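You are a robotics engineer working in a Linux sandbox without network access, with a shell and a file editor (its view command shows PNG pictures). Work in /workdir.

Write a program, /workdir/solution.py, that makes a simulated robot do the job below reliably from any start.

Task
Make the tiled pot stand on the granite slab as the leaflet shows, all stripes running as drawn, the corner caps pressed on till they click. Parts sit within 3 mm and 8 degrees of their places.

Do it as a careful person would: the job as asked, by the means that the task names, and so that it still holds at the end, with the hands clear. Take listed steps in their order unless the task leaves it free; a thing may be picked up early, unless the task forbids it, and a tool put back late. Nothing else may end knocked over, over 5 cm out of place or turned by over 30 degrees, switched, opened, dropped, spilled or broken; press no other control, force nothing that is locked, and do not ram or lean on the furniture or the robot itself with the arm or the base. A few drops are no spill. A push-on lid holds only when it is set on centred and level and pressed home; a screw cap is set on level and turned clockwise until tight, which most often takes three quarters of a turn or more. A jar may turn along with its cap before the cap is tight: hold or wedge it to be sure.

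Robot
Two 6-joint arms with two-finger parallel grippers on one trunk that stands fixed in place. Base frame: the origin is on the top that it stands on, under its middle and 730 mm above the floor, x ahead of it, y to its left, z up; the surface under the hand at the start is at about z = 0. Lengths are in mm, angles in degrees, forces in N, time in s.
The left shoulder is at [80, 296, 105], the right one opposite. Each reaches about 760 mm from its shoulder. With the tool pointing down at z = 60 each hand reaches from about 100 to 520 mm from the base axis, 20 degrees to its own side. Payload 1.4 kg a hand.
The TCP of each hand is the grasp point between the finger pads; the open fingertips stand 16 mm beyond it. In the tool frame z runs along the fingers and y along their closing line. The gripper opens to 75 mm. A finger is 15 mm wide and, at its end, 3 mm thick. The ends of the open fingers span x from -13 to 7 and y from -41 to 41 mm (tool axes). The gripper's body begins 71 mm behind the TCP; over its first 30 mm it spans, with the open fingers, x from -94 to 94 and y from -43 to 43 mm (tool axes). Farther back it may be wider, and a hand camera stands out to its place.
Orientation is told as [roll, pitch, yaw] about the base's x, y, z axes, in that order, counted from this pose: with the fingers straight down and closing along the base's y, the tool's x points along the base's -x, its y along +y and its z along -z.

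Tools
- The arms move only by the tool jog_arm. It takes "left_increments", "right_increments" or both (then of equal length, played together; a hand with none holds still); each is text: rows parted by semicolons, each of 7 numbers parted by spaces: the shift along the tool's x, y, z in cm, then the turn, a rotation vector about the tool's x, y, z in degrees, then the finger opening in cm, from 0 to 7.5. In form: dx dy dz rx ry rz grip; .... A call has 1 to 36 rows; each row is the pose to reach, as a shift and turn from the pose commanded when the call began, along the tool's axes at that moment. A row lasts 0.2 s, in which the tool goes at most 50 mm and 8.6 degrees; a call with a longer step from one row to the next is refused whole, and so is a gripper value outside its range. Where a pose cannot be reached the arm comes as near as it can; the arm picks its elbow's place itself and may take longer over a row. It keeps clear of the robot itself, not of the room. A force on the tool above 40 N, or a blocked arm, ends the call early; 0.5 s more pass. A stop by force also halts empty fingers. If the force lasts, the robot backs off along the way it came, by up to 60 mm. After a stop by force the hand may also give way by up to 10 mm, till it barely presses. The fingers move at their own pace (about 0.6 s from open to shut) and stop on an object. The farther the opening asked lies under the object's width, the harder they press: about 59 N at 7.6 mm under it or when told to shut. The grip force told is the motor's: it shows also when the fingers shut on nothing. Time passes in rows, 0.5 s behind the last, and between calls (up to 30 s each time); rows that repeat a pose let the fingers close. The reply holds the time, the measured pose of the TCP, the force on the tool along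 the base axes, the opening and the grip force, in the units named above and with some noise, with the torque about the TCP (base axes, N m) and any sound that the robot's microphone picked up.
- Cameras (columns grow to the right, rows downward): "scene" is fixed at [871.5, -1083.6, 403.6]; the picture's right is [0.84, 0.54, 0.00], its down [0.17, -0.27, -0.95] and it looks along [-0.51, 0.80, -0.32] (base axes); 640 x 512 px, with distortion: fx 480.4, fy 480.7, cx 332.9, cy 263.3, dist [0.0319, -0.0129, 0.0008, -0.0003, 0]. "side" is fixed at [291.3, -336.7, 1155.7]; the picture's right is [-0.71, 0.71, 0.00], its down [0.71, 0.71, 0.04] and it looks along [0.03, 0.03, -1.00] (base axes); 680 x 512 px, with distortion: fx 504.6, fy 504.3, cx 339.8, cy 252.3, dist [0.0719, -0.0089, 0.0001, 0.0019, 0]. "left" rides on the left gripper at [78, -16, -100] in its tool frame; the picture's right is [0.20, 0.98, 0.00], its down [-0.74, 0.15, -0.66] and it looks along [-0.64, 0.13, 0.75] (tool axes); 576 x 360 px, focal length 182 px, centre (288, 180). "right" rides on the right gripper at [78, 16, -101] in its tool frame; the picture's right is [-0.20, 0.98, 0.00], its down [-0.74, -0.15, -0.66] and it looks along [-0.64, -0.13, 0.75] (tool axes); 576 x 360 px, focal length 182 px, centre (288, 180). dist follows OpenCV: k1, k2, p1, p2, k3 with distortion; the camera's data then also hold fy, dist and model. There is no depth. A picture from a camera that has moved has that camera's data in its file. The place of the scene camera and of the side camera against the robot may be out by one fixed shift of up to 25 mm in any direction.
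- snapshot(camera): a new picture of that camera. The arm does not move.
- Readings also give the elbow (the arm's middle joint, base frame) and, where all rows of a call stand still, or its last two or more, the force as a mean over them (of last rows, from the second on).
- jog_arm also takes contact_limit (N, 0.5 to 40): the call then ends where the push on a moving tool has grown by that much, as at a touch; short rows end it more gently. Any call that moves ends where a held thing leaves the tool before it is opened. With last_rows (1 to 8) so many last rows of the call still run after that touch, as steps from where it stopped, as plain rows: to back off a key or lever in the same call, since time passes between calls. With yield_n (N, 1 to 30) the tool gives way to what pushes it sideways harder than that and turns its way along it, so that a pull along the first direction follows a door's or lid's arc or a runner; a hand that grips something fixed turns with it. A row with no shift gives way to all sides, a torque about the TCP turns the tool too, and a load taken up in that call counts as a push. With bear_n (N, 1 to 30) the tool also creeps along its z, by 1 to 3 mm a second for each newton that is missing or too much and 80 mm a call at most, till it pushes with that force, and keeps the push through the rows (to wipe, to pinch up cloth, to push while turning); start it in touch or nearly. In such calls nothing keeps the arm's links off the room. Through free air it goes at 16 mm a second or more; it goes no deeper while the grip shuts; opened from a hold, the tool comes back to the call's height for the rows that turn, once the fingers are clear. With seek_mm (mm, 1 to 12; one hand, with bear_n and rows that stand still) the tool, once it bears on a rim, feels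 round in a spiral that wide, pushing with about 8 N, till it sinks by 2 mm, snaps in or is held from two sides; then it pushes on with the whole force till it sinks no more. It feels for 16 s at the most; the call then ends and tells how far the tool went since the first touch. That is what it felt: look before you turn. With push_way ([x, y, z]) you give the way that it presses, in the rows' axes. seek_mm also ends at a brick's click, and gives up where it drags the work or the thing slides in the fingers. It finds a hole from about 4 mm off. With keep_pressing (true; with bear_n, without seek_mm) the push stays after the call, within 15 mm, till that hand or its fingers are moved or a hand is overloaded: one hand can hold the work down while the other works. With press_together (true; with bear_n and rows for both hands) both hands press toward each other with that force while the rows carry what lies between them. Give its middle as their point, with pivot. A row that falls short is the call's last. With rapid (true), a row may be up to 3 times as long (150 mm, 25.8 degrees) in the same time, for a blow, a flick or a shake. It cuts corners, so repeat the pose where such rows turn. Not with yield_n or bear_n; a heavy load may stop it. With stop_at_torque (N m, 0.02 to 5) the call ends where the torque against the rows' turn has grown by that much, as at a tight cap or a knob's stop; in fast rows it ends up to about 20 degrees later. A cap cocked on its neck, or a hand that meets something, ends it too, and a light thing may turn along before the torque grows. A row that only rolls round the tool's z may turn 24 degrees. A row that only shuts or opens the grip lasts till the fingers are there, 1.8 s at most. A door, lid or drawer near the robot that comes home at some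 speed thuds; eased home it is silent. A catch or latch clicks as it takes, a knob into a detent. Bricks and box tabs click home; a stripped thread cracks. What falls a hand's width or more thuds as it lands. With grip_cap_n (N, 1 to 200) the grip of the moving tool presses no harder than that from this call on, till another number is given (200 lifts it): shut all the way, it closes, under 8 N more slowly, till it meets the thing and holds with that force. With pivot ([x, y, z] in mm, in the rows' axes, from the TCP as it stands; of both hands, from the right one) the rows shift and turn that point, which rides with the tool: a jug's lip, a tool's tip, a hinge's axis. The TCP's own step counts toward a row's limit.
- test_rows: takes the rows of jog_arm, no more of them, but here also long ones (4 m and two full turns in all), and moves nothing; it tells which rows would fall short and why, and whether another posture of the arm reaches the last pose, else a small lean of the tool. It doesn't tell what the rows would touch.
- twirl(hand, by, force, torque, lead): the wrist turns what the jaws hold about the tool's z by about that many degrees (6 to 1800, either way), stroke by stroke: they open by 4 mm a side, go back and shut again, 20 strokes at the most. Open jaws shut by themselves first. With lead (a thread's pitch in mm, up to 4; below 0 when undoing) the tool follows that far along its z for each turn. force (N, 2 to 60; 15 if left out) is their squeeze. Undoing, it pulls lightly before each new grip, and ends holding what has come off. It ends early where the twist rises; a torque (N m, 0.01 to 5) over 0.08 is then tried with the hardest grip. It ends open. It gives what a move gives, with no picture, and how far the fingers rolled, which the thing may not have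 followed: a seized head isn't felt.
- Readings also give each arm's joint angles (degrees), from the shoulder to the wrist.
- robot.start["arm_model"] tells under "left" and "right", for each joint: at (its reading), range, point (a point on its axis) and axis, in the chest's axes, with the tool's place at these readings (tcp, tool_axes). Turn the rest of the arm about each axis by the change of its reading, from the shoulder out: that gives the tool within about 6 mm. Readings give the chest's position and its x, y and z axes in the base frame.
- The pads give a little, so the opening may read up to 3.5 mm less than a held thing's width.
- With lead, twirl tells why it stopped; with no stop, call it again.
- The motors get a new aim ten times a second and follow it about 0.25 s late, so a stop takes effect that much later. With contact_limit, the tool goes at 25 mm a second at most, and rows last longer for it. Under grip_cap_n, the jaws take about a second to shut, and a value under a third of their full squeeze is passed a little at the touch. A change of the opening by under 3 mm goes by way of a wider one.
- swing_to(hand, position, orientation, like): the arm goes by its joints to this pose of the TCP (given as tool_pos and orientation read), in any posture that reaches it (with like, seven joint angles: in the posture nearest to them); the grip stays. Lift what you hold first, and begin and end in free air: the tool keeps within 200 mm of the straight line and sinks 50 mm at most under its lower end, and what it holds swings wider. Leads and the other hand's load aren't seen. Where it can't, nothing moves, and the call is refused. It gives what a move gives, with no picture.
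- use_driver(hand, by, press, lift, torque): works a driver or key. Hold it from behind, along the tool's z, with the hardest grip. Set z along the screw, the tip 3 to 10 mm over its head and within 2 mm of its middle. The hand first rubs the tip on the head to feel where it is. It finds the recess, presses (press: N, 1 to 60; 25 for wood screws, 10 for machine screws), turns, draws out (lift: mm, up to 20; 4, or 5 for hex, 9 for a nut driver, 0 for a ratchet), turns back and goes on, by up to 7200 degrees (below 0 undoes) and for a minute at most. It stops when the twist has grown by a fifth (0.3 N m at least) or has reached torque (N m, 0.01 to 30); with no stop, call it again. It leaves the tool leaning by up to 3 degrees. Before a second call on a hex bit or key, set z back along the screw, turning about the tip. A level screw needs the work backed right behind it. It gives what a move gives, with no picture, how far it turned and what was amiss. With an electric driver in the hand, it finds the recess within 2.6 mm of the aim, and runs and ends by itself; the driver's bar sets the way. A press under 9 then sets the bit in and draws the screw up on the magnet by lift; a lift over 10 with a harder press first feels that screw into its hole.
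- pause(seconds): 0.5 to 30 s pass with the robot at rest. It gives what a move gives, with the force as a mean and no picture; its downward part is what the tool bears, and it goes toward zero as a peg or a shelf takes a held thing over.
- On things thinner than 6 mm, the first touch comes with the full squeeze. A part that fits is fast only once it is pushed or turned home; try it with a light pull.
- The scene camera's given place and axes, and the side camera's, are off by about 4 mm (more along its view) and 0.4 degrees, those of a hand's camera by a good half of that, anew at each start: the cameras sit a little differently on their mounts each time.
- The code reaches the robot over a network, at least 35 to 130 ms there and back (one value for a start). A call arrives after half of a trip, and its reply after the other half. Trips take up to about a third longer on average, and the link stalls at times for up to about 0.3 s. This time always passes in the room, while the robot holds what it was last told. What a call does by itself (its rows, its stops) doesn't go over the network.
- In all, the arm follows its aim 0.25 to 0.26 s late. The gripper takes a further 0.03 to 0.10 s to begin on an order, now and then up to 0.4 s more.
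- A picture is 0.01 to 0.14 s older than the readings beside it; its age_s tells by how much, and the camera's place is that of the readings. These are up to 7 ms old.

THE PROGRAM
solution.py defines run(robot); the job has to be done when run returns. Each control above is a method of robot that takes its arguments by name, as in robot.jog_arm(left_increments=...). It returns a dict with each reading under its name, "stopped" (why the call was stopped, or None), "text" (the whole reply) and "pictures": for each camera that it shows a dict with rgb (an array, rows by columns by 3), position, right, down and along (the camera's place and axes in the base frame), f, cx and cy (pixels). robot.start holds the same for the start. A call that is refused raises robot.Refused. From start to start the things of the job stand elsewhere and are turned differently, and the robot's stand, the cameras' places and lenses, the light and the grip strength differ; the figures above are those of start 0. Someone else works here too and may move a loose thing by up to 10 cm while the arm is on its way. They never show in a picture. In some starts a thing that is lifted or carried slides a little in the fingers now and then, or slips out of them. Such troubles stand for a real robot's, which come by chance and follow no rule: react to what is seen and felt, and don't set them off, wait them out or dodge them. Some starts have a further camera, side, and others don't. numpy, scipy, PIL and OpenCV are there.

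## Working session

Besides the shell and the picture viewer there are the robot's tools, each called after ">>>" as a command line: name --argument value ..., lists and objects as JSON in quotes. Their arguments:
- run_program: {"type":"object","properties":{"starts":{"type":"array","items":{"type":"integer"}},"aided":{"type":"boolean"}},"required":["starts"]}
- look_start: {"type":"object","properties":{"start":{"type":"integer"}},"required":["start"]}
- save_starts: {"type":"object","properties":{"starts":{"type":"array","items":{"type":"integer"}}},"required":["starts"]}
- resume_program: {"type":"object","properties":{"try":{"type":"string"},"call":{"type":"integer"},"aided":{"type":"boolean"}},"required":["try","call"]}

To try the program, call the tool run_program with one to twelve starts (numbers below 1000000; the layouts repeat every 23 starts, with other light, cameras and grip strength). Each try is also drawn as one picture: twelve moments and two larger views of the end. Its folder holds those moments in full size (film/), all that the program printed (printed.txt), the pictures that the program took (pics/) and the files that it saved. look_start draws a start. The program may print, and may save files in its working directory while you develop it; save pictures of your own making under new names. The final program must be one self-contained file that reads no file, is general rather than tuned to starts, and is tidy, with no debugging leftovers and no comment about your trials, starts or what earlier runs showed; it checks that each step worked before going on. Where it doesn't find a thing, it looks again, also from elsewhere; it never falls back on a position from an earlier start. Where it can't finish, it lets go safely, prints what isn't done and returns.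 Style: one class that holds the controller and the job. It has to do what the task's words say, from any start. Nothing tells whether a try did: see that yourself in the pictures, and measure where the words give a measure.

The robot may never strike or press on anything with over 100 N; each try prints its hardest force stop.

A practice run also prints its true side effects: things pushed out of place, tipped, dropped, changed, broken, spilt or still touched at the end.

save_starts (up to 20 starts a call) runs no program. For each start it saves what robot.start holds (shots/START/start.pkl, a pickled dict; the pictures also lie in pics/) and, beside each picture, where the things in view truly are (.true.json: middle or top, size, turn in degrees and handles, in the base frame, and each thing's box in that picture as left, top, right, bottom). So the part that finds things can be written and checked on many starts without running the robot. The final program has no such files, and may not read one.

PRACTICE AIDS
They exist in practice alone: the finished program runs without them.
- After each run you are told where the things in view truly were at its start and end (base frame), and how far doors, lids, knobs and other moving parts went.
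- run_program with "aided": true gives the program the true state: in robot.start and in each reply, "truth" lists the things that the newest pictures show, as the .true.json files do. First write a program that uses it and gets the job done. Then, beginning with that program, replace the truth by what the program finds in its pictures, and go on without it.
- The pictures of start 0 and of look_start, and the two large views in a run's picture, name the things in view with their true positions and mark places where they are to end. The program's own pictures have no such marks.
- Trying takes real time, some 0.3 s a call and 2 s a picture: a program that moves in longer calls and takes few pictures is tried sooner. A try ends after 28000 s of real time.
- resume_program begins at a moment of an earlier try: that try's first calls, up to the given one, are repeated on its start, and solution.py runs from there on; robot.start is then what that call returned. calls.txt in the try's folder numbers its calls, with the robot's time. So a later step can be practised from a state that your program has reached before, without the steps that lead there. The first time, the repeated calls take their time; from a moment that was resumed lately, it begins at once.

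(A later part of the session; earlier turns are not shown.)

```bash
cd /workdir/dev; cat src/d_motion.py src/f_plan.py
```

```text
# ---------------------------------------------------------------------------- the job
class PotStandBuilder:
    """Sees through the hand cameras, steers both arms by their joints and does the job."""

    def __init__(self, robot):
        self.robot = robot
        self.arms = [Record(name=name, side=side, finger_mount=camera_mount(side), grip=OPEN,
                            lag=np.array([FRICTION, FRICTION]), held=None, sights=[], unsure=True)
                     for name, side in SIDES.items()]
        self.clicks = 0                           # caps that have snapped on and stayed on
        self.lost = None                          # where a part last left the fingers
        self.read(robot.start)
        for arm in self.arms:
            set_model(arm, MODEL)
            arm.command = arm.q.copy()
        self.slab = self.leaflet = None
        self.slab_places, self.misfit = [], 0.0
        self.lookouts = lookout_postures()
        self.parts, self.placed = [], []          # loose in the world's frame, in the slab's
        self.slots = [Record(kind=kind, pose=spin(2, turn) @ flat(*place, SLAB_TOP), failures=0)
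                      for kind, place in QUARTER.items()
                      for turn in range(0, 1 if kind == "centre" else 360, 90)]
        x, y = np.meshgrid(np.arange(-120.0, 860, 30), np.arange(-990.0, 991, 30))
        self.ground = np.c_[x.ravel(), y.ravel(), np.full(x.size, THICKNESS)]
        self.seen, self.interest = np.zeros(len(self.ground)), np.ones(len(self.ground))
        self.footing = list(FEET)                 # places where there is known to be table
        self.active, self.failed_picks = self.arms[0], []
        self.fetches = 0                          # picks in a row that have come to nothing

    # ------------------------------------------------------------------------ moving
    def other(self, arm):
        return self.arms[arm is self.arms[0]]

    def read(self, reply):
        """Takes in a reply: postures, openings, a part that has slipped out, clicks."""
        for arm in self.arms:
            tool = shift(*reply[arm.name + "_tool_pos"])
            tool[:3, :3] = Rotation.from_euler(
                "xyz", reply[arm.name + "_orientation"], degrees=True).as_matrix()
            arm.q = solve_joints(arm.side, inverse(shoulder(arm.side)) @ tool @ spin(1, 180))
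            arm.angles = list(reply[arm.name + "_joint angles"])
            arm.opening = reply[arm.name + "_gripper_width"]
            arm.force = np.array(reply[arm.name + "_ft_force"])
            if arm.held is not None and arm.opening < arm.held.width - 4:
                debug("LOST", arm.held.kind, arm.opening, tool[:3, 3])  #dbg
                self.lost, arm.held = tool_pose(arm, arm.q) @ arm.held.pose, None
        heard = str(reply.get("heard"))
        self.clicks += heard.count("snap") - heard.count("pop")
        if reply.get("heard"): debug("heard", heard, self.clicks)  #dbg
        return reply

    def settle(self, arm):
        """Commands the present posture outright, so that the command is known exactly."""
        arm.command = arm.q.copy()
        tool = shoulder(arm.side) @ links(arm.side, arm.command)[3] @ spin(1, 180)
        turn = Rotation.from_matrix(tool[:3, :3]).as_euler("xyz", degrees=True)
        with suppress(self.robot.Refused):
            reply = self.read(self.robot.swing_to(hand=arm.name, position=tool[:3, 3].tolist(),
                                                  orientation=turn.tolist(), like=arm.angles))
            arm.unsure = bool(reply["stopped"])

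    def play(self, arm, postures, grips=None, retreat=True, **options):
        """Commands one posture a row; tells whether all rows were played without a stop.

        Where the robot keeps the arm off itself, the arm goes back a few rows.
        """
        grips = np.full(len(postures), arm.grip) if grips is None else np.array(grips)
        track = np.vstack([arm.command, postures])
        for first in range(0, len(postures), 36):
            batch = postures[first:first + 36]
            steps = to_vector(inverse(links(arm.side, arm.command)[3]) @ links(arm.side, batch)[3])
            rows = np.c_[steps[:, :3] / 10, steps[:, 3:], grips[first:first + 36] / 10]
            text = ";".join(" ".join(f"{value:.4f}" for value in row) for row in rows)
            try:
                reply = self.read(self.robot.jog_arm(**{arm.name + "_increments": text}, **options))
            except self.robot.Refused:
                return False
            if reply["stopped"] or options or any("out of reach" in key for key in reply):
                debug("stopped", arm.name, reply["stopped"], [k + ":" + str(reply[k]) for k in reply if "reach" in k or "seek" in k])  #dbg
                arm.command, arm.unsure = arm.q.copy(), True
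                if retreat and "would meet" in reply["text"]:
                    nearest = np.argmin(length(track - arm.q))
                    self.play(arm, track[nearest::-1][:7], retreat=False)
                return False
            arm.command = batch[-1].copy()
        if track[-12:, 2].min() < STRETCHED and np.ptp(track[-12:, 2]) > 1:
            self.read(self.robot.pause(seconds=1.0))
        return True

    def clearance(self, arm, q, grip=None, held=None, other_q=None):
        """How far an arm in these postures stays from table, leaflet, robot and itself."""
        centres, radii = arm_balls(arm, q)
        grip = arm.grip if grip is None else grip
        floor = np.minimum((centres[..., 2] - radii).min(axis=-1),
                           3 * guard_room(arm.side, q, grip) - 12)
        tips = finger_corners(grip).reshape(-1, 3)
        if held is not None:
            tips = np.vstack([tips, carry(held.pose, outline(held.kind))])
        centres = np.concatenate([centres, carry(tool_pose(arm, q), tips)], axis=-2)
        radii = np.r_[radii, np.zeros(len(tips))]
        other = self.other(arm)
        others, sizes = arm_balls(other, other.q if other_q is None else other_q)
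        others, sizes = np.vstack([others, TRUNK[:, :3]]), np.r_[sizes + 20, TRUNK[:, 3]]
        outer = len(BALLS[0]) + 2
        gaps = length(centres[..., outer:, None, :] - others) - radii[outer:, None] - sizes
        room = np.minimum(floor, gaps.min(axis=(-1, -2)))
        if self.leaflet is not None:
            room = np.minimum(room, (leaflet_distance(centres, self.leaflet) - radii).min(axis=-1))
        return room

    def lowest(self, arm, q):
        """Height of the lowest point of the arm, the fingers and what they hold."""
        tips = finger_corners(arm.grip).reshape(-1, 3)
        if arm.held is not None:
            tips = np.vstack([tips, carry(arm.held.pose, outline(arm.held.kind))])
        centres, radii = arm_balls(arm, q)
        return np.minimum(carry(tool_pose(arm, q), tips)[..., 2].min(axis=-1),
                          (centres[..., 2] - radii + 8).min(axis=-1))

    def route(self, arm, goal, margin=20):
        """A free joint path to the goal, drawn in and raised as far as needed, or None."""
        ends = np.array([arm.command, goal])
        margin = min(margin, self.clearance(arm, ends, held=arm.held).min() - 2)
        floor = min(CARRY_HEIGHT - 8, self.lowest(arm, ends).min() - 2)
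        slack = min(0, joint_room(ends).min() - 0.5)
        ends = to_polar(ends)
        best, most = None, max(margin - 8, margin / 2)
        for radius, rise, upright in itertools.product((600, 340, 270, 205), (0, 35, 80), (0, 1)):
            via = ends.copy()
            via[:, 1] = np.clip(via[:, 1], 190 * upright, radius)
            if upright:
                via[:, 2:5] = to_polar(FOLDED)[2:5] - (50, 0, 0)
            via[:, 2] += rise
            path = from_polar(between([ends[0], *via, ends[1]], 24))
            if joint_room(path).min() > slack and self.lowest(arm, path).min() >= floor:
                room = self.clearance(arm, path, held=arm.held).min()
                if room >= margin:
                    return path
                if room > most:
                    best, most = path, room
        return best

    def follow(self, arm, path):
        """Runs along a joint path; tells whether the arm got to its end."""
        played = self.play(arm, paced(arm.side, path, 36, 7.5))
        miss = to_vector(inverse(tool_pose(arm, arm.q)) @ tool_pose(arm, arm.command))
        if not played or length(miss[:3]) > 20 or length(miss[3:]) > 4:
            debug("follow short", arm.q - path[-1])  #dbg
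            arm.unsure = True
            return False
        return True

    def travel(self, arm, goal, margin=20):
        """Moves through free air to a posture; tells whether the arm got there."""
        self.rise(arm, CARRY_HEIGHT - 6, 8)
        if arm.unsure:
            self.settle(arm)
        path = self.route(arm, goal, margin)
        if path is None: debug("no route", arm.name, arm.command, goal)  #dbg
        return path is not None and self.follow(arm, path)

    def lags(self, arm, way):
        """How far the joints trail their commands while they slide in these ways (+1, -1, 0)."""
        return way * arm.lag[(way < 0).astype(int), np.arange(6)]

    def line(self, arm, start, move, step):
        """Postures that carry the tool along a line, as far as its joints allow, led by their lag.

        They lie step apart, and closer where a joint has far to go.
        """
        tools = np.array([shift(*share) @ start for share in np.linspace(0, move, 41)])
        path = joints_for(arm, tools)
        path = path[np.cumprod(joint_room(path) > -1.5, dtype=bool)]
        if len(path) < 2:
            return np.zeros((0, 6))
        slope = np.gradient(path, length(move) / 40, axis=0)
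        path += self.lags(arm, np.sign(slope) * (np.abs(slope) > 0.015))
        effort = np.cumsum(np.maximum(1 / step, np.abs(slope).max(axis=1) / 2)) * length(move) / 40
        path = resampled(path, effort, np.linspace(effort[0], effort[-1], int(effort[-1]) + 2))
        return np.clip(path, JOINT_MIN - 1, JOINT_MAX + 1)

    def rise(self, arm, height=CARRY_HEIGHT, slack=1):
        """Lifts straight up till the lowest point of hand and load is at that height."""
        lift = height - self.lowest(arm, arm.q)
        if lift > slack:
            path = self.line(arm, tool_pose(arm, arm.q), (0, 0, lift), 2.5)
            self.play(arm, np.vstack([arm.q, path[:3], path[4:-1:4], path[-1:]]))

    def descend(self, arm, pose, height, push=0.0):
        """Comes down on a pose with every joint sliding a known way, so that its lag is known.

        The run-up lies height above the pose; the command ends push below it.
        """
        if arm.unsure:
            self.rise(arm)
            self.settle(arm)
        heights = np.r_[np.linspace(height, 0, int(height / 3) + 2), -push]
        path = joints_for(arm, np.array([shift(z=z) @ pose for z in heights]))
        if joint_room(path).min() < -1.5:
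            return False
        way = np.where(path[-2] < path[0] - 0.1, -1, 1)
        lag, run_up = self.lags(arm, way), way * np.clip(1.0 - np.abs(path[-2] - path[0]), 0.3, 1)
        tool = tool_pose(arm, arm.q)
        lift = pose[2, 3] + height - tool[2, 3]
        upward = self.line(arm, tool, (0, 0, lift), 5) if lift > 3 else ()
        rows = np.vstack([arm.command, *upward])
        lead = paced(arm.side, between([rows[-1], path[0] - run_up - lag]), 12, 5)
        rows = np.vstack([rows[1:], lead, path[0] - run_up + lag, path[0] - run_up / 2 + lag,
                          path + lag])
        if not self.play(arm, rows):
            return False
        debug("descend", way * (path[-2] - arm.q), arm.lag[(way < 0).astype(int), np.arange(6)], arm.force)  #dbg
        if not push and arm.force[2] < 3.5 and (tool_pose(arm, arm.q) - pose)[2, 3] < 6:
            back = (way < 0).astype(int), np.arange(6)
            arm.lag[back] = np.clip(arm.lag[back] + 0.55 * way * (path[-2] - arm.q), -0.3, 1.3)
        return True

    def set_grip(self, arm, opening, ease=False):
        """Moves the fingers; with ease, the arm first eases off whatever it presses on."""
        grips = [arm.grip] * 2 * ease + [opening] * 2
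        arm.grip = opening
        self.play(arm, np.array([arm.q if ease else arm.command] * len(grips)), grips)

    # ------------------------------------------------------------------------ planning
    def elbow_room(self, arm, q, grip, ignore=None):
        """How far fingers and gripper stay from the slab and the loose parts."""
        tools = tool_pose(arm, q)
        centres, radii = arm_balls(arm, q)
        points = np.concatenate([carry(tools, finger_skin(grip)), centres], axis=-2)
        radii = np.r_[np.zeros(points.shape[-2] - len(radii)), radii + 3]
        gaps = [box_distance(points, part.pose, half_size(part.kind))
                for part in self.parts if part is not ignore]
        if ignore is None or not self.is_raised(ignore):
            gaps.append(self.slab_gap(points))
        else:                                          # the part lies on the slab
            bare = box_distance(points, self.slab, np.array([SLAB_HALF, SLAB_HALF, SLAB_TOP / 2]))
            gaps += [bare + 2, points[..., 2] + 2]
            gaps += [box_distance(points, part.pose, half_size(part.kind)) + 2
                     for part in self.on_slab()
                     if not overlap(part, ignore) or part.kind != ignore.kind]
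        return (np.min(gaps + [points[..., 2] + 20], axis=0) - radii).min(axis=-1)

    def strain(self, arm, tools):
        """Postures for tool poses, and how awkward each is to reach and to lift from."""
        q = joints_for(arm, tools)
        lifted = joints_for(arm, shift(z=34) @ tools)
        room = np.minimum(joint_room(q), joint_room(lifted))
        stretch = length(tools[..., :2, 3] - arm.base[:2, 3]) / 450
        return q, np.where(room > 2, 8 / np.maximum(room, 2) + stretch ** 2, np.inf)

    def grudge(self, arm, tools):
        """A cost on tool poses near those at which the arm has failed; infinite after three."""
        count = sum(length(to_vector(inverse(tool) @ tools) / (25, 25, 25, 9, 9, 25)) < 1
                    for tried, tool in self.failed_picks if tried is arm)
        return np.where(count < 3, 25 * count, np.inf)

    def pick_costs(self, arm, part):
        """What each of the part's grasps costs where it lies; infinite where it is barred."""
        poses, costs = grasps(part.kind)
        q, strain = self.strain(arm, part.pose @ poses)
        costs = costs + strain + (np.inf if part.upright else 0)
        able = np.isfinite(costs)
        if able.any():
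            grip = width(part.kind) + 7
            room = self.clearance(arm, q[able], grip, other_q=PARKED)
            near = self.elbow_room(arm, q[able], grip, part)
            costs[able] += np.where((room > 2) & (near > 1),
                                    20 / np.maximum(room, 2) + 6 / np.maximum(near, 1), np.inf)
        return costs

    def slot_costs(self, arm, kind, poses):
        """For each grasp the cost of its best free slot, with that slot and the part's turn."""
        slots = [slot for slot in self.slots if slot.kind == kind]
        turns = symmetries(kind)
        places = np.array([slot.pose @ turns for slot in slots]).reshape(-1, 4, 4)
        q, costs = self.strain(arm, self.slab @ places[:, None] @ poses)
        costs += 1.5 * np.repeat([slot.failures for slot in slots], len(turns))[:, None]
        tilt = -np.degrees(np.arcsin(poses[:, 2, 0]))
        costs[:, (tilt > 35) | (tilt < -29) | (np.abs(poses[:, 0, 3]) > 45)] = np.inf
        if kind == "grey":
            costs += 2 * np.abs(poses[:, 1, 1])      # the fingers have more room along the stripes
        able = np.isfinite(costs)
        if able.any():
            room = self.clearance(arm, q[able], width(kind), other_q=PARKED)
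            costs[able] += np.where(room > 8, 40 / np.maximum(room, 8), np.inf)
        best = costs.argmin(axis=0)
        return costs.min(axis=0), [(slots[index // len(turns)], places[index]) for index in best]

    def free_spot(self, arm, kind, holds):
        """The best free place on the table at which the arm can have these holds on a part."""
        middle = self.ground[(self.seen > 0.3) & (self.ground[:, 0] > 100)
                             & (self.inland(self.ground) > 15)]
        yaws = np.arange(0, 360, 30)
        spots = np.reshape([flat(x, y, yaw) for x, y, _ in middle for yaw in yaws], (-1, 4, 4))
        q, costs = self.strain(arm, spots[:, None] @ np.array(holds))
        costs = costs.mean(axis=1)
        spots, q, costs = (one[np.isfinite(costs)] for one in (spots, q, costs))
        gap = self.table_room(kind, spots)
        spots, q, costs = (one[gap > 12] for one in (spots, q, costs + 60 / np.maximum(gap, 12)))
        onward = 30 + length(spots[:, :3, 3] - self.slab[:3, 3]) / 30
        poses, own = grasps(kind)
        for taker in self.arms:
            ending = own + self.slot_costs(taker, kind, poses)[0]
            chosen = np.argsort(ending)[:54 if kind == "cap" else 12]
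            for index in chosen[np.isfinite(ending[chosen])]:
                strain = self.strain(taker, spots @ poses[index])[1]
                onward = np.minimum(onward, ending[index] + strain)
        for index in np.argsort(costs + onward)[:200]:
            if (self.clearance(arm, q[index], width(kind), other_q=PARKED).min() > 5
                    and self.elbow_room(arm, q[index], width(kind) + 14).min() > 3):
                return spots[index]
        return None

    def table_room(self, kind, spots, ignore=None):
        """How far a part at these spots would lie from everything else."""
        points = carry(spots, outline(kind) + (0, 0, THICKNESS / 2))
        gaps = [box_distance(points, part.pose, half_size(part.kind))
                for part in self.parts if part is not ignore]
        gaps += [length(points[..., :2] - foot) - 120 for foot in FEET]
        gaps += [self.slab_gap(points) - 5, leaflet_distance(points, self.leaflet) - 30]
        return np.minimum(np.min(gaps, axis=(0, -1)), 40)

    def choose_pick(self, kind):
        """The best (arm, part, grasp): straight to a slot if it can be, else by the table."""
        poses, options = grasps(kind)[0], []
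        for arm in self.arms:
            ending = self.slot_costs(arm, kind, poses)[0]
            for part in self.loose(kind):
                costs = self.pick_costs(arm, part) + (arm is not self.active)
                costs += np.where(np.isfinite(ending), ending, 50)
                costs += self.grudge(arm, part.pose @ poses)
                costs -= 100 * self.is_raised(part)    # one that lies on the slab is in the way
                options += [(costs[index], arm, part, poses[index], np.isfinite(ending[index]))
                            for index in np.argsort(costs)[:4] if np.isfinite(costs[index])]
        for cost, arm, part, grasp, direct in sorted(options, key=lambda option: option[0])[:10]:
            direct &= not part.rough
            if direct or self.free_spot(arm, kind, [grasp]) is not None:
                debug("choose", kind, arm.name, part.pose[:2, 3], "tilt", float(180 - lean(grasp)), float(cost))  #dbg
                return arm, part, grasp
        return None

    def poke_costs(self, arm, part, offset=np.eye(4), move=(0, 0, 0)):
        """What each way costs of setting the shut fingertips at a part and sliding them."""
        poses, costs = pokes()
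        start, leeway = levelled(part.pose) @ offset @ poses, 8 if self.is_raised(part) else 3
        for tools in (start, shift(*move) @ start):
            q, strain = self.strain(arm, tools)
            costs = costs + strain / 2 + np.nan_to_num(np.maximum(48 - q[:, 2], 0)) / 2.5
            able = np.isfinite(costs)
            if not able.any():
                return costs
            room = self.clearance(arm, q[able], 0, other_q=PARKED)
            room = np.minimum(room, self.elbow_room(arm, q[able], 0, part) + leeway)
            costs[able] += np.where(room > 1, 10 / np.maximum(room, 1), np.inf)
        return costs + self.grudge(arm, start)

    def awkwardness(self, part, spots):
        """How ill a part would lie at these spots: far off, beside the robot or crowded."""
        places = spots[..., :3, 3]
        far = np.maximum(self.reach_to(places) - EASY_REACH, 0)
        back = np.maximum(200 - places[..., 0], 0) + 4 * np.maximum(-self.inland(places), 0)
        crowded = 40 - self.table_room(part.kind, spots, part)
        return far * (1 + far / 120) / 5 + back / 8 + crowded / 4

    def shoves(self, part):
        """Yields (cost, offset, move) for the pushes and drags that leave a part lying better."""
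        if part.upright:                               # a drag across its top tips it over
            for move in np.outer((28, -28), part.pose[:3, 1]):
                cost = self.awkwardness(part, (shift(*move) @ part.pose)[None])[0]
                yield cost - 100, shift(z=width(part.kind) - THICKNESS), move
            return
        lying, shares = levelled(part.pose, 0), np.linspace(0, 1, 15)[:, None]
        for way, offset, run_up, farthest, cost in strokes(part.kind):
            if run_up and self.is_raised(part):
                continue
            way = lying[:3, :3] @ way
            moves = shares * way * farthest
            spots = np.array([shift(*move) @ lying for move in moves])
            room = self.table_room(part.kind, spots, part)
            costs = self.awkwardness(part, spots) + length(moves) / 30
            costs[np.minimum.accumulate(room) < min(room[0], 2) - 2] += 20
            best = 3 + np.argmin(costs[3:])
            if costs[best] < costs[0] + 3:
                yield cost + costs[best] - costs[0], offset, moves[best] + run_up * way

    def choose_shove(self, parts):
        """The best (arm, part, poke, move) to bring a part to where it can be grasped, or None."""
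        options, poses = [], pokes()[0]
        for part in parts:
            for cost, offset, move in self.shoves(part):
                skin = carry(offset @ poses, finger_skin(0))
                gap = box_distance(skin, np.eye(4), half_size(part.kind)).min(axis=1)
                for arm in self.arms:
                    costs = (self.poke_costs(arm, part, offset, move) / 2 + cost
                             + np.maximum(4 - gap, 0))
                    options.append((costs.min(), arm, part, offset @ poses[costs.argmin()], move))
        best = min(options, key=lambda option: option[0], default=(np.inf,))
        return best[1:] if np.isfinite(best[0]) else None
```

```bash
cd /workdir/dev; cat src/e_look.py
```

```text
    # ------------------------------------------------------------------------ looking
    def look(self, arm):
        """A view from this arm's hand camera."""
        picture = self.robot.snapshot(camera=arm.name)["pictures"][arm.name]
        told = shift(*picture["position"])
        axes = np.transpose([picture[axis] for axis in ("right", "down", "along")])
        told[:3, :3] = Rotation.from_matrix(axes).as_matrix()
        arm.q = solve_joints(arm.side, inverse(shoulder(arm.side)) @ told
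                             @ inverse(camera_mount(arm.side)))
        view = Record(arm=arm, q=arm.q.copy(), other_q=self.other(arm).q.copy(),
                      held=arm.held, opening=arm.opening, image=picture["rgb"])
        view.call = _DBG.n  #dbg
        self.situate(view)
        return view

    def situate(self, view):
        """Works out from the arm's model where a picture was taken, and the table's shade."""
        view.tool = tool_pose(view.arm, view.q)
        view.camera = view.tool @ view.arm.mount
        view.clear = hand_mask(view.arm.mount, view.opening)
        top, valid = top_view(view, below(view, 0), 8.0, 280)
        colours = top[valid] if valid.any() else view.image[view.clear > 0]
        grey = colours.mean(axis=1)
        dark = colours[grey <= np.percentile(grey, 60)]
        view.table = float(np.median(dark.mean(axis=1)))
        view.tint = dark.mean(axis=0) / dark.mean()

    def in_sight(self, view, points):
        """Which points a view shows, past the arms, the mast and the leaflet."""
        eye = view.camera[:3, 3]
        seen = sample(view.clear, project(carry(inverse(view.camera), points))) > 0.99
        own, own_sizes = arm_balls(view.arm, view.q)
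        others, sizes = arm_balls(self.other(view.arm), view.other_q)
        gripper = len(BALLS[3])
        centres = np.vstack([own[:-gripper], others, TRUNK[:, :3]])
        radii = np.r_[own_sizes[:-gripper], sizes, TRUNK[:, 3]]
        seen &= (segment_distance(centres[:, None], eye, points) > radii[:, None] - 8).all(axis=0)
        if self.leaflet is not None:
            rays = eye + np.linspace(0.05, 1, 20)[:, None, None] * (points - eye)
            seen &= leaflet_distance(rays, self.leaflet).min(axis=0) > 0
        return seen

    def visit(self, arm, worth, margin=20):
        """Goes to the most worthwhile lookout that it can reach and takes a picture there."""
        order = np.argsort(-worth)[:150]
        order = order[worth[order] > 0]
        for index in order[self.clearance(arm, self.lookouts[order]) > margin][:12]:
            if self.travel(arm, self.lookouts[index], margin):
                return self.look(arm)
        return None

    # ------------------------------------------------------------------------ calibrating
    def note_slab(self, view):
        """Takes a view of the bare slab as a measurement for the arm's model."""
        fit = find_slab(view)
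        if fit is None or not fit.sound:
            return
        seen = view.camera @ fit.pose
        place = np.r_[seen[:2, 3], heading(seen)]
        self.slab_places = self.slab_places or [place]
        quarter = 90 * round((self.slab_places[-1][2] - place[2]) / 90)
        axes = np.kron(np.eye(2), spin(2, quarter)[:3, :3])
        spread = axes.T @ inverse(fit.information) @ axes
        spread += np.diag(np.square([0.8, 0.8, 0.8, 0.13, 0.13, 0.13]))
        sight = Record(q=view.q, pose=fit.pose @ spin(2, quarter), place=len(self.slab_places) - 1,
                       weight=inverse(np.linalg.cholesky(spread)))
        view.arm.sights.append(sight)
        misfit, places, models = self.misfit, self.slab_places, [arm.model for arm in self.arms]
        self.adjust_models()
        if self.misfit > misfit + 22:                  # the slab has been moved
            debug("slab moved", self.misfit - misfit)  #dbg
            self.slab_places = places + [place + (0, 0, quarter)]
            sight.place += 1
            for arm, model in zip(self.arms, models):
                set_model(arm, model)
            self.adjust_models()

    def adjust_models(self):
        """Fits both arms' models and the slab's places to all views of the slab."""
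        def misses(arm, model, places):
            set_model(arm, model)
            found = [(model - MODEL) / MODEL_SPREAD]
            if arm.sights:
                q, poses, weights, index = (np.array([getattr(sight, key) for sight in arm.sights])
                                            for key in ("q", "pose", "weight", "place"))
                slabs = np.array([flat(*place) for place in places.reshape(-1, 3)])[index]
                miss = to_vector(inverse(tool_pose(arm, q) @ arm.mount @ poses) @ slabs)
                found += list(np.einsum("nij,nj->ni", weights, miss))
            return np.concatenate(found)

        def all_misses(values):
            *models, places = np.split(values, (len(MODEL), 2 * len(MODEL)))
            return np.concatenate([misses(arm, model, places)
                                   for arm, model in zip(self.arms, models)])

        values = np.concatenate([arm.model for arm in self.arms] + self.slab_places)
        for _ in range(2):
            miss = all_misses(values)
            slope = np.transpose([(all_misses(values + step) - miss) / 0.01
                                  for step in 0.01 * np.eye(len(values))])
            change = np.zeros(len(values))
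            for _ in range(6):
                weighted = slope.T / np.sqrt(1 + ((miss + slope @ change) / 2) ** 2)
                change = -np.linalg.solve(weighted @ slope + 1e-6 * np.eye(len(values)),
                                          weighted @ miss)
            values = values + change
        self.misfit = np.sum(8 * (np.sqrt(1 + (all_misses(values) / 2) ** 2) - 1))
        self.slab_places = list(values[2 * len(MODEL):].reshape(-1, 3))
        self.slab = flat(*self.slab_places[-1])
        debug("models", len(self.arms[0].sights), len(self.arms[1].sights), float(self.misfit))  #dbg

    def fit_fingers(self, arm, views):
        """Finds where the camera truly sits from the dark fingers in its pictures."""
        image = np.percentile([view.image for view in views], 88, axis=0).astype(np.float32)
        still = Record(image=image, clear=np.ones(PICTURE, np.float32))
        fit = fit_pose(still, inverse(camera_mount(arm.side)), finger_edges(views[-1].opening),
                       (5, 5, 5, 0.01, 0.01, 0.01), (10, 8, 5, 3, 2))
        debug("fingers", fit.share, (inverse(fit.pose) - camera_mount(arm.side))[:3, 3])  #dbg
        if fit.share > 0.6:
            arm.finger_mount = inverse(fit.pose)
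            set_model(arm, arm.model)

    def fold(self, arm):
        """Draws an arm in and up where it stands, then turns it inward."""
        corners = [arm.command, np.r_[arm.command[0], FOLDED[1:5], arm.command[5]],
                   np.r_[FOLDED[:5], -110]]
        self.follow(arm, from_polar(between(to_polar(np.array(corners)))))

    def look_round(self):
        """The first pictures, from folded postures that need no knowledge of the room."""
        views = []
        for arm in self.arms:
            self.fold(arm)
            self.settle(arm)
        for azimuth in (35, 15, 50):
            for arm in self.arms:
                for roll in (-110, -55, 0, 55, 110):
                    self.follow(arm, between([arm.command, np.r_[azimuth, FOLDED[1:5], roll]]))
                    views.append(self.look(arm))
                self.fit_fingers(arm, views[-5:])
                for view in views[-5:]:
                    self.situate(view)
                    self.note_slab(view)
            if self.slab is not None:
                for view in views:
                    self.situate(view)
                self.leaflet = find_leaflet(views, self.slab, 0.3)
                if self.leaflet is not None:
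                    return views
        raise RuntimeError("the slab or the leaflet is not to be seen")

    def park(self, arm):
        """Takes an arm up out of the other's way; tells whether it is there."""
        return length(arm.command - PARKED) < 1 or self.travel(arm, PARKED)

    def take_over(self, arm):
        """Makes way for an arm to work."""
        self.park(self.other(arm))
        self.active = arm
        return arm

    def calibrate(self, arm):
        """Views the slab from unlike postures, which shows how the arm truly stands."""
        points = carry(self.slab, np.array([(x, y, SLAB_TOP) for x in (-90, -30, 30, 90)
                                            for y in (-90, -30, 30, 90)]))
        views = []
        while len(views) < 14 and len(arm.sights) < 9 + (len(views) < 6) * 99:
            sharp = sharpness(arm, self.lookouts, points)
            tried = [sight.q for sight in arm.sights] + [view.q for view in views] + [FOLDED]
            novelty = length((self.lookouts[:, None] - tried) / UNLIKE).min(axis=1)
            worth = (sharp > 0).mean(axis=1) ** 2 * np.minimum(sharp.mean(axis=1), 0.7) * novelty
            view = self.visit(arm, worth, 50 if len(arm.sights) < 3 else 35)
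            if view is None:
                break
            views.append(view)
            self.note_slab(view)
        return views

    def survey(self):
        """Finds slab and leaflet, calibrates both arms and notes the parts seen meanwhile."""
        views = self.look_round()
        for arm in sorted(self.arms, key=lambda arm: -len(arm.sights)):
            views += self.calibrate(self.take_over(arm))
        for view in views:
            self.situate(view)
        leaflet = find_leaflet(views, self.slab, 0.5)
        self.leaflet = self.leaflet if leaflet is None else leaflet
        self.footing += [(self.leaflet @ shift(y=y))[:2, 3] for y in (-150, 150)]
        for view in views:
            self.note_parts(view)

    # ------------------------------------------------------------------------ finding parts
    def slab_gap(self, points):
        return box_distance(points, self.slab, np.array([SLAB_HALF, SLAB_HALF, PIN_TOP / 2]))

    def on_slab(self):
        """The placed parts, in the world's frame."""
        return [Record(kind=part.kind, pose=self.slab @ part.pose) for part in self.placed]

    def is_raised(self, part):
        """Whether a loose part lies on the slab rather than on the table."""
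        return part.pose[2, 3] > 3 and self.slab_gap(carry(part.pose, outline(part.kind))).min() < 5

    def is_placed(self, view, part):
        """Whether what a view shows as a loose part may just be one of the placed ones."""
        if part.kind == "strip":
            brown = [one for one in self.on_slab() if one.kind in ("strip", "centre")]
            return lines_up(view, part, brown)
        seen = along_ray(view, part.pose, SLAB_TOP)
        return any(HALF[one.kind] == HALF[part.kind] and length((one.pose - seen)[:2, 3]) < 9
                   for one in self.on_slab())

    def is_stray(self, view, part):
        """Whether what a view shows on the slab can truly be a loose part that rests there."""
        lying = [one for one in self.loose(part.kind) if not self.is_raised(one)]
        return (part.sharpness > 0.55 and self.is_raised(part) and part.pose[2, 3] < 36
                and carry(part.pose, outline(part.kind))[:, 2].min() > -7
                and not self.is_placed(view, part) and not lines_up(view, part, lying))

    def is_off_slab(self, view, part):
        """Whether what a view shows as a part on the table is nothing that belongs to the slab."""
        inner = carry(levelled(part.pose, THICKNESS), 0.7 * outline(part.kind))
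        return self.slab_gap(inner).min() > 0 and not self.is_placed(view, part)

    def inland(self, points):
        """How far points lie inside the area that is known to be table."""
        lying = [part.pose[:2, 3] for part in self.parts if part.sharpness > 0.4]
        return depth_in_hull(points, self.footing + lying + [self.slab[:2, 3]])

    def drop(self, part):
        self.parts = [known for known in self.parts if known is not part]

    def lose(self, part):
        """Gives up what is known of a part; it is looked for round its last place next."""
        self.drop(part)
        self.lost = part.pose

    def reach_to(self, points):
        """How far points lie from the nearer shoulder, as seen from above."""
        return np.min([length(points[..., :2] - arm.base[:2, 3]) for arm in self.arms], axis=0)

    def is_plausible(self, view, part, share=0.6):
        """Whether a view can have shown that share of a part at its place, within reach."""
        corners = carry(part.pose, 0.7 * outline(part.kind) + (0, 0, THICKNESS))
        return (self.in_sight(view, corners).mean() >= share
                and self.reach_to(corners).min() < FULL_REACH)

    def note(self, part):
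        """Adds a part to the known ones, unless something has been seen there more sharply."""
        rivals = [known for known in self.parts if overlap(known, part)]
        if all(part.sharpness > min(0.85 * known.sharpness, 0.7) for known in rivals):
            self.parts = [known for known in self.parts if not overlap(known, part)] + [part]

    def note_parts(self, view, span=400, stray=None):
        """Adds the loose parts on the table, and those of the stray kind on the slab."""
        shown = self.in_sight(view, self.ground) & (
            np.abs(self.ground - view.camera[:3, 3])[:, :2].max(axis=1) < span - 60)
        self.seen = np.maximum(self.seen, shown * sharpness(view.arm, view.q[None], self.ground)[0])
        for part in find_parts(view, below(view, 0), span):
            if self.is_off_slab(view, part) and self.is_plausible(view, part):
                self.note(part)
        if stray:
            for part in self.glimpses(view, stray, self.slab, 250, self.parts):
                self.note(part)
            for part in find_strays(view, self.slab, stray) if stray != "strip" else ():
                if self.is_stray(view, part) and self.is_plausible(view, part):
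                    self.note(part)

    def glimpses(self, view, kind, plane, span, known):
        """The unknown parts of a kind that a view shows on the table, if only in part."""
        return [part for part in find_parts(view, plane, span, kind)
                if self.is_off_slab(view, part) and self.is_plausible(view, part, 0.2)
                and not any(overlap(part, other) for other in known)]

    def follow_up(self, view, kind):
        """Takes a second look, from elsewhere, at what a view shows only in part or from afar."""
        arm, postures = view.arm, self.lookouts
        for glimpse in self.glimpses(view, kind, below(view, 0), 520, self.parts)[:3]:
            corners = carry(glimpse.pose, 1.3 * outline(kind) + (0, 0, THICKNESS))
            closer = self.visit(arm, sharpness(arm, postures, corners).min(axis=1))
            part = closer and self.find_near(closer, glimpse)
            debug("glimpse", kind, glimpse.pose[:2, 3], part and part.pose[:2, 3])  #dbg
            if part and length((part.pose - glimpse.pose)[:2, 3]) < 45:
                return self.note(part)

    def loose(self, kind):
        return [part for part in self.parts if part.kind == kind]

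    def doubt(self, pose):
        """Marks the surroundings of a place as worth another look."""
        near = length(self.ground[:, :2] - pose[:2, 3]) < 140
        self.seen[near], self.interest[near] = 0, 5

    def search(self, kind):
        """Looks over what it has not yet seen well, till it knows one more such part."""
        weight = (self.interest * (leaflet_distance(self.ground, self.leaflet) > 5)
                  * (self.reach_to(self.ground) < FULL_REACH - 30))
        weight /= 1 + (length(self.ground - self.slab[:3, 3]) / 330) ** 4
        known, wanted = len(self.loose(kind)), 0.45
        for _ in range(14):
            cells = np.flatnonzero(weight * (wanted - self.seen) > 0.002)
            if not len(cells):
                break
            sharp = [np.minimum(sharpness(arm, self.lookouts, self.ground[cells]), wanted)
                     for arm in self.arms]
            gains = [(np.maximum(one - np.maximum(self.seen[cells], 0.2), 0) @ weight[cells])
                     * (1.3 if arm is self.active else 1) for arm, one in zip(self.arms, sharp)]
            index = int(np.argmax([gain.max() for gain in gains]))
            arm = self.take_over(self.arms[index])
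            view = self.visit(arm, gains[index])
            if view is None:
                weight[cells] *= np.where(sharp[index][gains[index].argmax()] > 0.2, 0.3, 1)
                continue
            self.note_parts(view)
            if len(self.loose(kind)) <= known:
                self.follow_up(view, kind)
            weight *= np.where(sharpness(arm, view.q[None], self.ground)[0] > 0.3, 0.4, 1)
            debug("search", kind, arm.name, float(gains[index].max()), len(self.parts))  #dbg
            if len(self.loose(kind)) > known:
                return
        self.seen = np.minimum(self.seen, 0.31)       # the next search begins afresh
        self.search_slab(kind)

    def search_slab(self, kind):
        """Looks over the slab from several sides for a part that has fallen on it."""
        known, placed, views = len(self.loose(kind)), len(self.placed), []
        for view in itertools.chain(self.overlook_slab(self.take_over(self.nearest_arm()), 5),
                                    self.overlook_rims() if kind in TILES else ()):
            views.append(view)
            for slot in self.slots:
                if slot.kind == kind and slot.failures and self.judge(view, kind, slot.pose).seated:
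                    self.fill(slot, slot.pose)
            self.note_parts(view, 300, kind)
            if len(self.loose(kind)) <= known and len(self.placed) == placed:
                self.follow_up(view, kind)
            debug("search slab", kind, len(self.parts))  #dbg
            if len(self.loose(kind)) > known or len(self.placed) > placed:
                return
        if kind == "strip" and len(views) > 2:
            lying = [Record(kind=kind, pose=inverse(self.slab) @ part.pose)
                     for part in self.loose(kind)]
            rod = find_rod(views, self.placed + lying)
            if rod is not None:
                part = loose_part(kind, self.slab @ shift(z=-1.5) @ rod)
                part.rough = self.is_raised(part)
                self.parts.append(part)
```

```bash
cd /workdir/dev; sed -n 1,300p src/g_work.py
```

```text
    # ------------------------------------------------------------------------ measuring
    def sight_part(self, view, part, slack):
        """Measures a known part anew in a close view; tells whether it still lies about there."""
        if part.rough:
            return self.sight_inlaid(view, part, slack)
        kind, raised = part.kind, self.is_raised(part)
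        rocking = (3, 3, 3) if raised else (2, 0.4, 0.4)
        spread = (slack, slack, *rocking, 0.01 if kind == "cap" else slack)
        guess = part.pose if raised else levelled(part.pose, 0)
        found = fit_part(view, kind, guess, spread, (slack + 2, 4, 2.5, 1.5))
        debug("part", part.kind, to_vector(inverse(part.pose) @ found.pose), "z", float(found.pose[2, 3]), float(found.share), float(found.likeness))  #dbg
        if raised and kind == "cap" and found.pose[2, 3] < SLAB_TOP:     # too small to tell by size
            found.pose = levelled(along_ray(view, found.pose, SLAB_TOP))
        double = raised and self.is_placed(view, found)
        if found.share < 0.45 or found.likeness < (0.5 if found.share > 0.8 else 0.7) or double:
            found = None if raised else self.find_near(view, part)
        if found is None:
            self.drop(part)
            self.doubt(part.pose)
            self.note_parts(view, 300, kind if raised else None)
            return False
        moved = length((found.pose - part.pose)[:2, 3])
        found.pose = max(found.pose @ symmetries(kind), key=lambda pose: pose[:3, 0] @ guess[:3, 0])
        part.pose, part.sharpness, part.upright = found.pose, found.sharpness, found.upright
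        return moved < 25

    def find_near(self, view, part):
        """The part as a view shows it on the table some way from its known place, or None."""
        span = 100 + int(1.2 * HALF[part.kind][0])
        found = self.glimpses(view, part.kind, levelled(part.pose, 0), span,
                              [known for known in self.parts if known is not part])
        debug("near", [(one.pose[:2, 3], one.upright, float(one.share)) for one in found])  #dbg
        return min(found, key=lambda one: length((one.pose - part.pose)[:2, 3]), default=None)

    def sight_held(self, view):
        """How the part lies in the tool's frame; it may have slid or swung between the pads."""
        held = view.arm.held
        if held.rough:
            return held.pose
        tight = (2.5, 0.5, 0.7, 0.3, 0.4, 0.5) if held.kind == "strip" else (2.5, 1, 1, 0.4, 1, 0.8)
        firm, free = (fit_part(view, held.kind, view.tool @ held.pose, spread, reaches,
                               pivot=inverse(held.pose) @ shift(z=TIP - 3))
                      for spread, reaches in ((tight, (5, 3, 2, 1.5)),
                                              ((6, 1, 3, 0.6, 7, 0.8), (10, 7, 4, 2.5, 1.5))))
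        debug("held", to_vector(inverse(view.tool) @ firm.pose @ inverse(held.pose)), float(firm.share), to_vector(inverse(view.tool) @ free.pose @ inverse(held.pose)), float(free.share), float(firm.likeness))  #dbg
        poor, gain = {"cap": (0.45, 0.35), "strip": (0.6, 0.25)}.get(held.kind, (1, 0.12))
        if firm.share < poor and free.share > firm.share + gain:
            held.pose = inverse(view.tool) @ free.pose
            return held.pose
        return inverse(view.tool) @ firm.pose

    def sight_slab(self, view, guess, slack):
        """Gives a view the slab's pose as it has it, wherever it may have been moved, if it can."""
        fit = fit_slab(view, guess, self.placed, (slack, slack, 1 + slack / 3, 0.4, 0.4, slack / 3),
                       (slack + 1, 3, 2, 1.5))
        debug("slab", to_vector(inverse(guess) @ view.camera @ fit.pose), fit.count, float(fit.share), getattr(fit, "groups", 0))  #dbg
        if not fit.sound:
            other = find_slab(view, self.placed, heading(guess) + np.arange(-36, 37, 6), 60)
            debug("slab sought", other and (to_vector(inverse(guess) @ view.camera @ other.pose), other.count, other.share, other.groups))  #dbg
            if other is not None and other.count >= fit.count and (
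                    other.sound or length((view.camera @ other.pose - guess)[:2, 3]) < 25):
                fit = other
            elif fit.share < 0.7 or fit.count < 50:
                return False
        view.slab = view.camera @ fit.pose
        self.slab = levelled(view.slab, 0)
        return True

    def sight_inlaid(self, view, part, slack):
        """Measures a part on the slab anew by the slab itself; tells whether that is in view."""
        place = inverse(self.slab) @ part.pose
        if not self.sight_slab(view, self.slab, slack):
            return False
        part.pose = view.slab @ place
        return True

    def overlook_slab(self, arm, tries=5):
        """Yields views that show the slab from above, each from elsewhere."""
        points = carry(self.slab, np.array([(x, y, SLAB_TOP) for x in (-100, 0, 100)
                                            for y in (-100, 0, 100)]))
        sharp = sharpness(arm, self.lookouts, points)
        worth = (sharp > 0).mean(axis=1) ** 2 * np.minimum(sharp, 0.8).mean(axis=1)
        for _ in range(tries):
            view = self.visit(arm, worth)
            if view is None:
                return
            worth *= np.minimum(length((self.lookouts - view.q) / UNLIKE) / 1.5, 1)
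            if self.sight_slab(view, self.slab, 6):
                yield view

    def overlook_rims(self):
        """Yields views that face what may lean on each of the slab's rims."""
        for side in range(0, 360, 90):
            slope = self.slab @ spin(2, side) @ shift(SLAB_HALF, z=SLAB_TOP) @ spin(1, 50)
            points, worths = carry(slope, np.outer((-100, 0, 100), (0, 1, 0))), []
            for arm in self.arms:
                eyes = (inverse(slope) @ tool_pose(arm, self.lookouts) @ arm.mount)[:, :3, 3]
                sharp = np.minimum(sharpness(arm, self.lookouts, points).min(axis=1), 0.7)
                worths.append(sharp * (eyes[:, 2] / length(eyes) - 0.4))
            index = int(np.argmax(np.max(worths, axis=1)))
            view = self.visit(self.take_over(self.arms[index]), worths[index])
            if view is not None and self.sight_slab(view, self.slab, 6):
                yield view

    # ------------------------------------------------------------------------ fetching
    def approach(self, arm, part, hold, sight):
        """Brings the tool above its hold on a part and looks; tells whether the part is there."""
        hover = [joints_for(arm, shift(z=z) @ part.pose @ hold) for z in (44, 34)]
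        there = (self.travel(arm, next((q for q in hover if joint_room(q) > 1), hover[-1]))
                 and sight(self.look(arm), part, 6))
        if not there:
            self.failed_picks.append((arm, part.pose @ hold))
        return there

    def pick(self, arm, part, grasp):
        """Takes a loose part up, once the fingers are seen to stand right beside it."""
        self.take_over(arm)
        size, q = width(part.kind), joints_for(arm, part.pose @ grasp)
        self.rise(arm, CARRY_HEIGHT - 6, 8)
        arm.grip = next((size + extra for extra in (20, 13)
                         if self.elbow_room(arm, q, size + extra, part) > 5), size + 7)
        if not self.approach(arm, part, grasp, self.sight_part) or part.upright:
            return
        if self.elbow_room(arm, joints_for(arm, part.pose @ grasp), size + 7, part) < -1.5:
            debug("no room")  #dbg
            return
        trim = np.zeros(3)
        for leeway in (1, 1.2, 1.5, 2, 0):
            if not leeway or not self.descend(arm, shift(*trim) @ part.pose @ grasp, 16):
                self.failed_picks.append((arm, part.pose @ grasp))
                return
            view = self.look(arm)
            if not self.sight_part(view, part, 3) or part.upright:
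                return
            miss = ((view.tool - part.pose @ grasp) @ (0, 0, TIP, 1))[:3]
            debug("pick miss", miss, arm.force)  #dbg
            stopped = self.is_raised(part) and arm.force[2] > 3.5 and 0 < miss[2] < 3.5
            if length(miss[:2]) < 3 * leeway and (abs(miss[2] + 0.5) < 1.3 * leeway or stopped):
                break
            trim = np.clip(trim - 0.4 * (miss + (0, 0, 0.5)), -3, 3)
        self.take(arm, part, grasp)

    def take(self, arm, part, grasp):
        """Shuts the fingers and lifts the part, if the opening shows that they have it."""
        size = width(part.kind)
        least, most = (THICKNESS, size + 2) if part.rough else (size, size)
        self.set_grip(arm, least - 8)
        debug("closed", arm.opening)  #dbg
        if not least - 3.5 < arm.opening < most + 1.5:
            self.failed_picks.append((arm, part.pose @ grasp))
            self.set_grip(arm, max(size, arm.opening) + 10)
            if part.rough:
                self.lose(part)
            return
        self.drop(part)
        self.footing.append(part.pose[:2, 3])
        self.fetches = 0
        off = to_vector(inverse(tool_pose(arm, arm.q)) @ part.pose @ grasp)
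        off[1::2] = 0                                  # the pads centre and square the part
        tries = 2 if not self.is_raised(part) else 1 if part.kind in TILES else 0
        arm.held = Record(kind=part.kind, pose=from_vector(off) @ inverse(grasp), tries=tries,
                          width=least, rough=part.rough, pitting=[])
        self.rise(arm)

    def press(self, arm, part, poke, push, move, sight):
        """Sets the shut fingertips on a part, bears down and slides them by move."""
        self.take_over(arm)
        self.rise(arm, CARRY_HEIGHT - 6, 8)
        arm.grip = 0.0
        before = part.pose
        if (not self.approach(arm, part, inverse(before) @ levelled(before) @ poke, sight)
                or length((part.pose - before)[:2, 3]) > 15):
            return False
        tool = levelled(part.pose) @ poke
        if self.descend(arm, tool, 14, push) and np.any(move):
            self.play(arm, self.line(arm, shift(z=-push) @ tool, move, 3 + length(move) / 25))
        debug("pressed", arm.force, (inverse(tool) @ tool_pose(arm, arm.q))[:3, 3], (tool_pose(arm, arm.q) - tool)[:3, 3], move)  #dbg
        self.rise(arm)
        return True

    def shove(self, arm, part, poke, move):
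        """Moves a part over the table with the shut fingertips and looks where it has gone."""
        debug("shove", part.kind, arm.name, part.pose[:2, 3], move, float(180 - lean(poke)), (poke @ shift(z=TIP))[:3, 3])  #dbg
        tool = levelled(part.pose) @ poke
        if self.press(arm, part, poke, 3, move, self.sight_part):
            self.failed_picks.append((arm, tool))
            if self.is_raised(part):
                return self.lose(part)
            part.pose = shift(*move * (1 - RUN_UP / length(move))) @ levelled(part.pose, 0)
            self.rise(arm, 80)
            self.sight_part(self.look(arm), part, 6)

    def prod(self, part, push, move=(0, 0, 0)):
        """Presses a part on the slab with whichever arm is best placed."""
        costs = [self.poke_costs(arm, part, move=move) + 3 * (arm is not self.active)
                 for arm in self.arms]
        which, index = np.unravel_index(np.argmin(costs), np.shape(costs))
        if np.isfinite(np.min(costs)):
            self.press(self.arms[which], part, pokes()[0][index], push, move, self.sight_inlaid)

    def fetch(self, kind):
        """One step toward holding a part of this kind; one that defies the fingers is moved."""
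        pick, shove = self.choose_pick(kind), None
        self.fetches += 1
        if pick is None or self.fetches % 4 == 0:
            shove = self.choose_shove(self.loose(kind) if pick is None else [pick[1]])
        if shove is not None:
            self.fetches = 0
            self.shove(*shove)
        elif pick is not None:
            self.pick(*pick)
        else:
            self.fetches = 0
            self.search(kind)

    # ------------------------------------------------------------------------ placing
    def release(self, arm, pose, inserted=False):
        """Lets go of a part that is to stand at this pose."""
        kind, arm.held = arm.held.kind, None
        tool = tool_pose(arm, arm.q)  #dbg
        self.set_grip(arm, width(kind) + 8, ease=True)
        debug("opened", arm.opening, (tool_pose(arm, arm.q) - tool)[:3, 3])  #dbg
        self.rise(arm)
        self.parts.append(loose_part(kind, pose, inserted=inserted))

    def sightings(self, arm, place):
        """Brings the held part over a place; yields (view, its pose, its goal) at each look."""
        slab = self.slab
        hover = shift(z=CARRY_HEIGHT - SLAB_TOP) @ slab @ place @ inverse(arm.held.pose)
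        if not self.travel(arm, joints_for(arm, hover)):
            return
        for slack in (6,) + (2,) * 9:
            if arm.held is None:
                return
            view = self.look(arm)
            seen = view.tool @ self.sight_held(view)
            if not self.sight_slab(view, slab, slack):
                next(self.overlook_slab(arm), None)
                return
            slab = view.slab
            debug("MISS", arm.held.kind, slack, to_vector(inverse(slab @ place) @ seen), arm.force)  #dbg
            if length((seen - slab @ place)[:2, 3]) > 20:
                return
            yield view, seen, slab @ place

    def is_hemmed_in(self, held, place):
        """Whether fingers that opened with the part at this place would meet its neighbours."""
        fingers = carry(place @ inverse(held.pose), finger_skin(width(held.kind) + 8))
        return any(box_distance(fingers, part.pose, half_size(part.kind)).min() < 1
                   for part in self.placed)

    def let_in(self, arm, place):
        """Lets a tile slip into its field from just above it, with the fingertips over the joints.

        Fingers that opened inside a joint would lever a strip off its pins.
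        """
        half = HALF[arm.held.kind][0]
        tips = np.array([(x, y, TIP) for x in (TIP_BACK, TIP_FRONT) for y in (-half, half)])
        for count, (view, seen, goal) in enumerate(self.sightings(arm, place)):
            off = to_vector(inverse(goal) @ seen)
            skew = np.abs(off[:2]).max() + half * abs(np.radians(off[5]))
            gap = carry(inverse(goal) @ view.tool, tips)[:, 2].min() - THICKNESS
            debug("let in", float(skew), float(gap))  #dbg
            if skew < 0.85 + 0.15 * count and 0.6 < gap < 4:
                return self.release(arm, self.slab @ place, inserted=True)
            grasp = inverse(seen) @ view.tool
            lift = THICKNESS + 2 - carry(grasp, tips)[:, 2].min()
            self.descend(arm, goal @ shift(z=lift) @ grasp, 9)

    def has_entered(self, view, kind, seen, goal, misses):
        """Whether the held part, seen at this pose, is down over its pins or between its ribs."""
        off = to_vector(inverse(goal) @ seen)
        aside, height = length(off[:2]), off[2]
        if kind == "cap":                 # too small for its distance to be told by its size
            aside = min(aside, length((along_ray(view, seen, goal[2, 3] + 1) - goal)[:2, 3]))
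            return self.clicks > self.count("cap") or height < 4.6 and aside < 2.8
        if kind == "strip":               # a fingertip may meet the rib before the strip is down
            perched = height + DOWEL * abs(np.radians(off[4])) < 6.3 and aside < 2.3
        else:
            perched = misses > 0 and height < 7 and aside < 1.5
        return perched or height < 4.6 and aside < 2.8

    def insert(self, arm, place):
        """Lines the held part up over its place, lowers it and lets go only once it has gone in."""
        kind = arm.held.kind
        barrier = RIDGE if kind in TILES else PIN_TOP - SLAB_TOP
        stage, bias, misses, blocked = "carried", np.eye(4), 0, 0
        for view, seen, goal in self.sightings(arm, place):
            seen = view.tool @ bias @ inverse(view.tool) @ seen
            *aside, height = (inverse(goal) @ seen)[:3, 3]
            if kind == "cap":
                arm.held.pitting.append(pitting(view, seen))
            if stage == "pressed":
                if self.has_entered(view, kind, seen, goal, misses):
                    return self.release(arm, self.slab @ place, inserted=True)
                misses, blocked = misses + 1, blocked + (height > barrier + 5.5)
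                if kind == "cap" and 4.6 <= height < 11:
                    true = along_ray(view, seen, goal[2, 3] + barrier)     # it rests on the stud
                    if length((true - seen)[:3, 3]) < 4:
```

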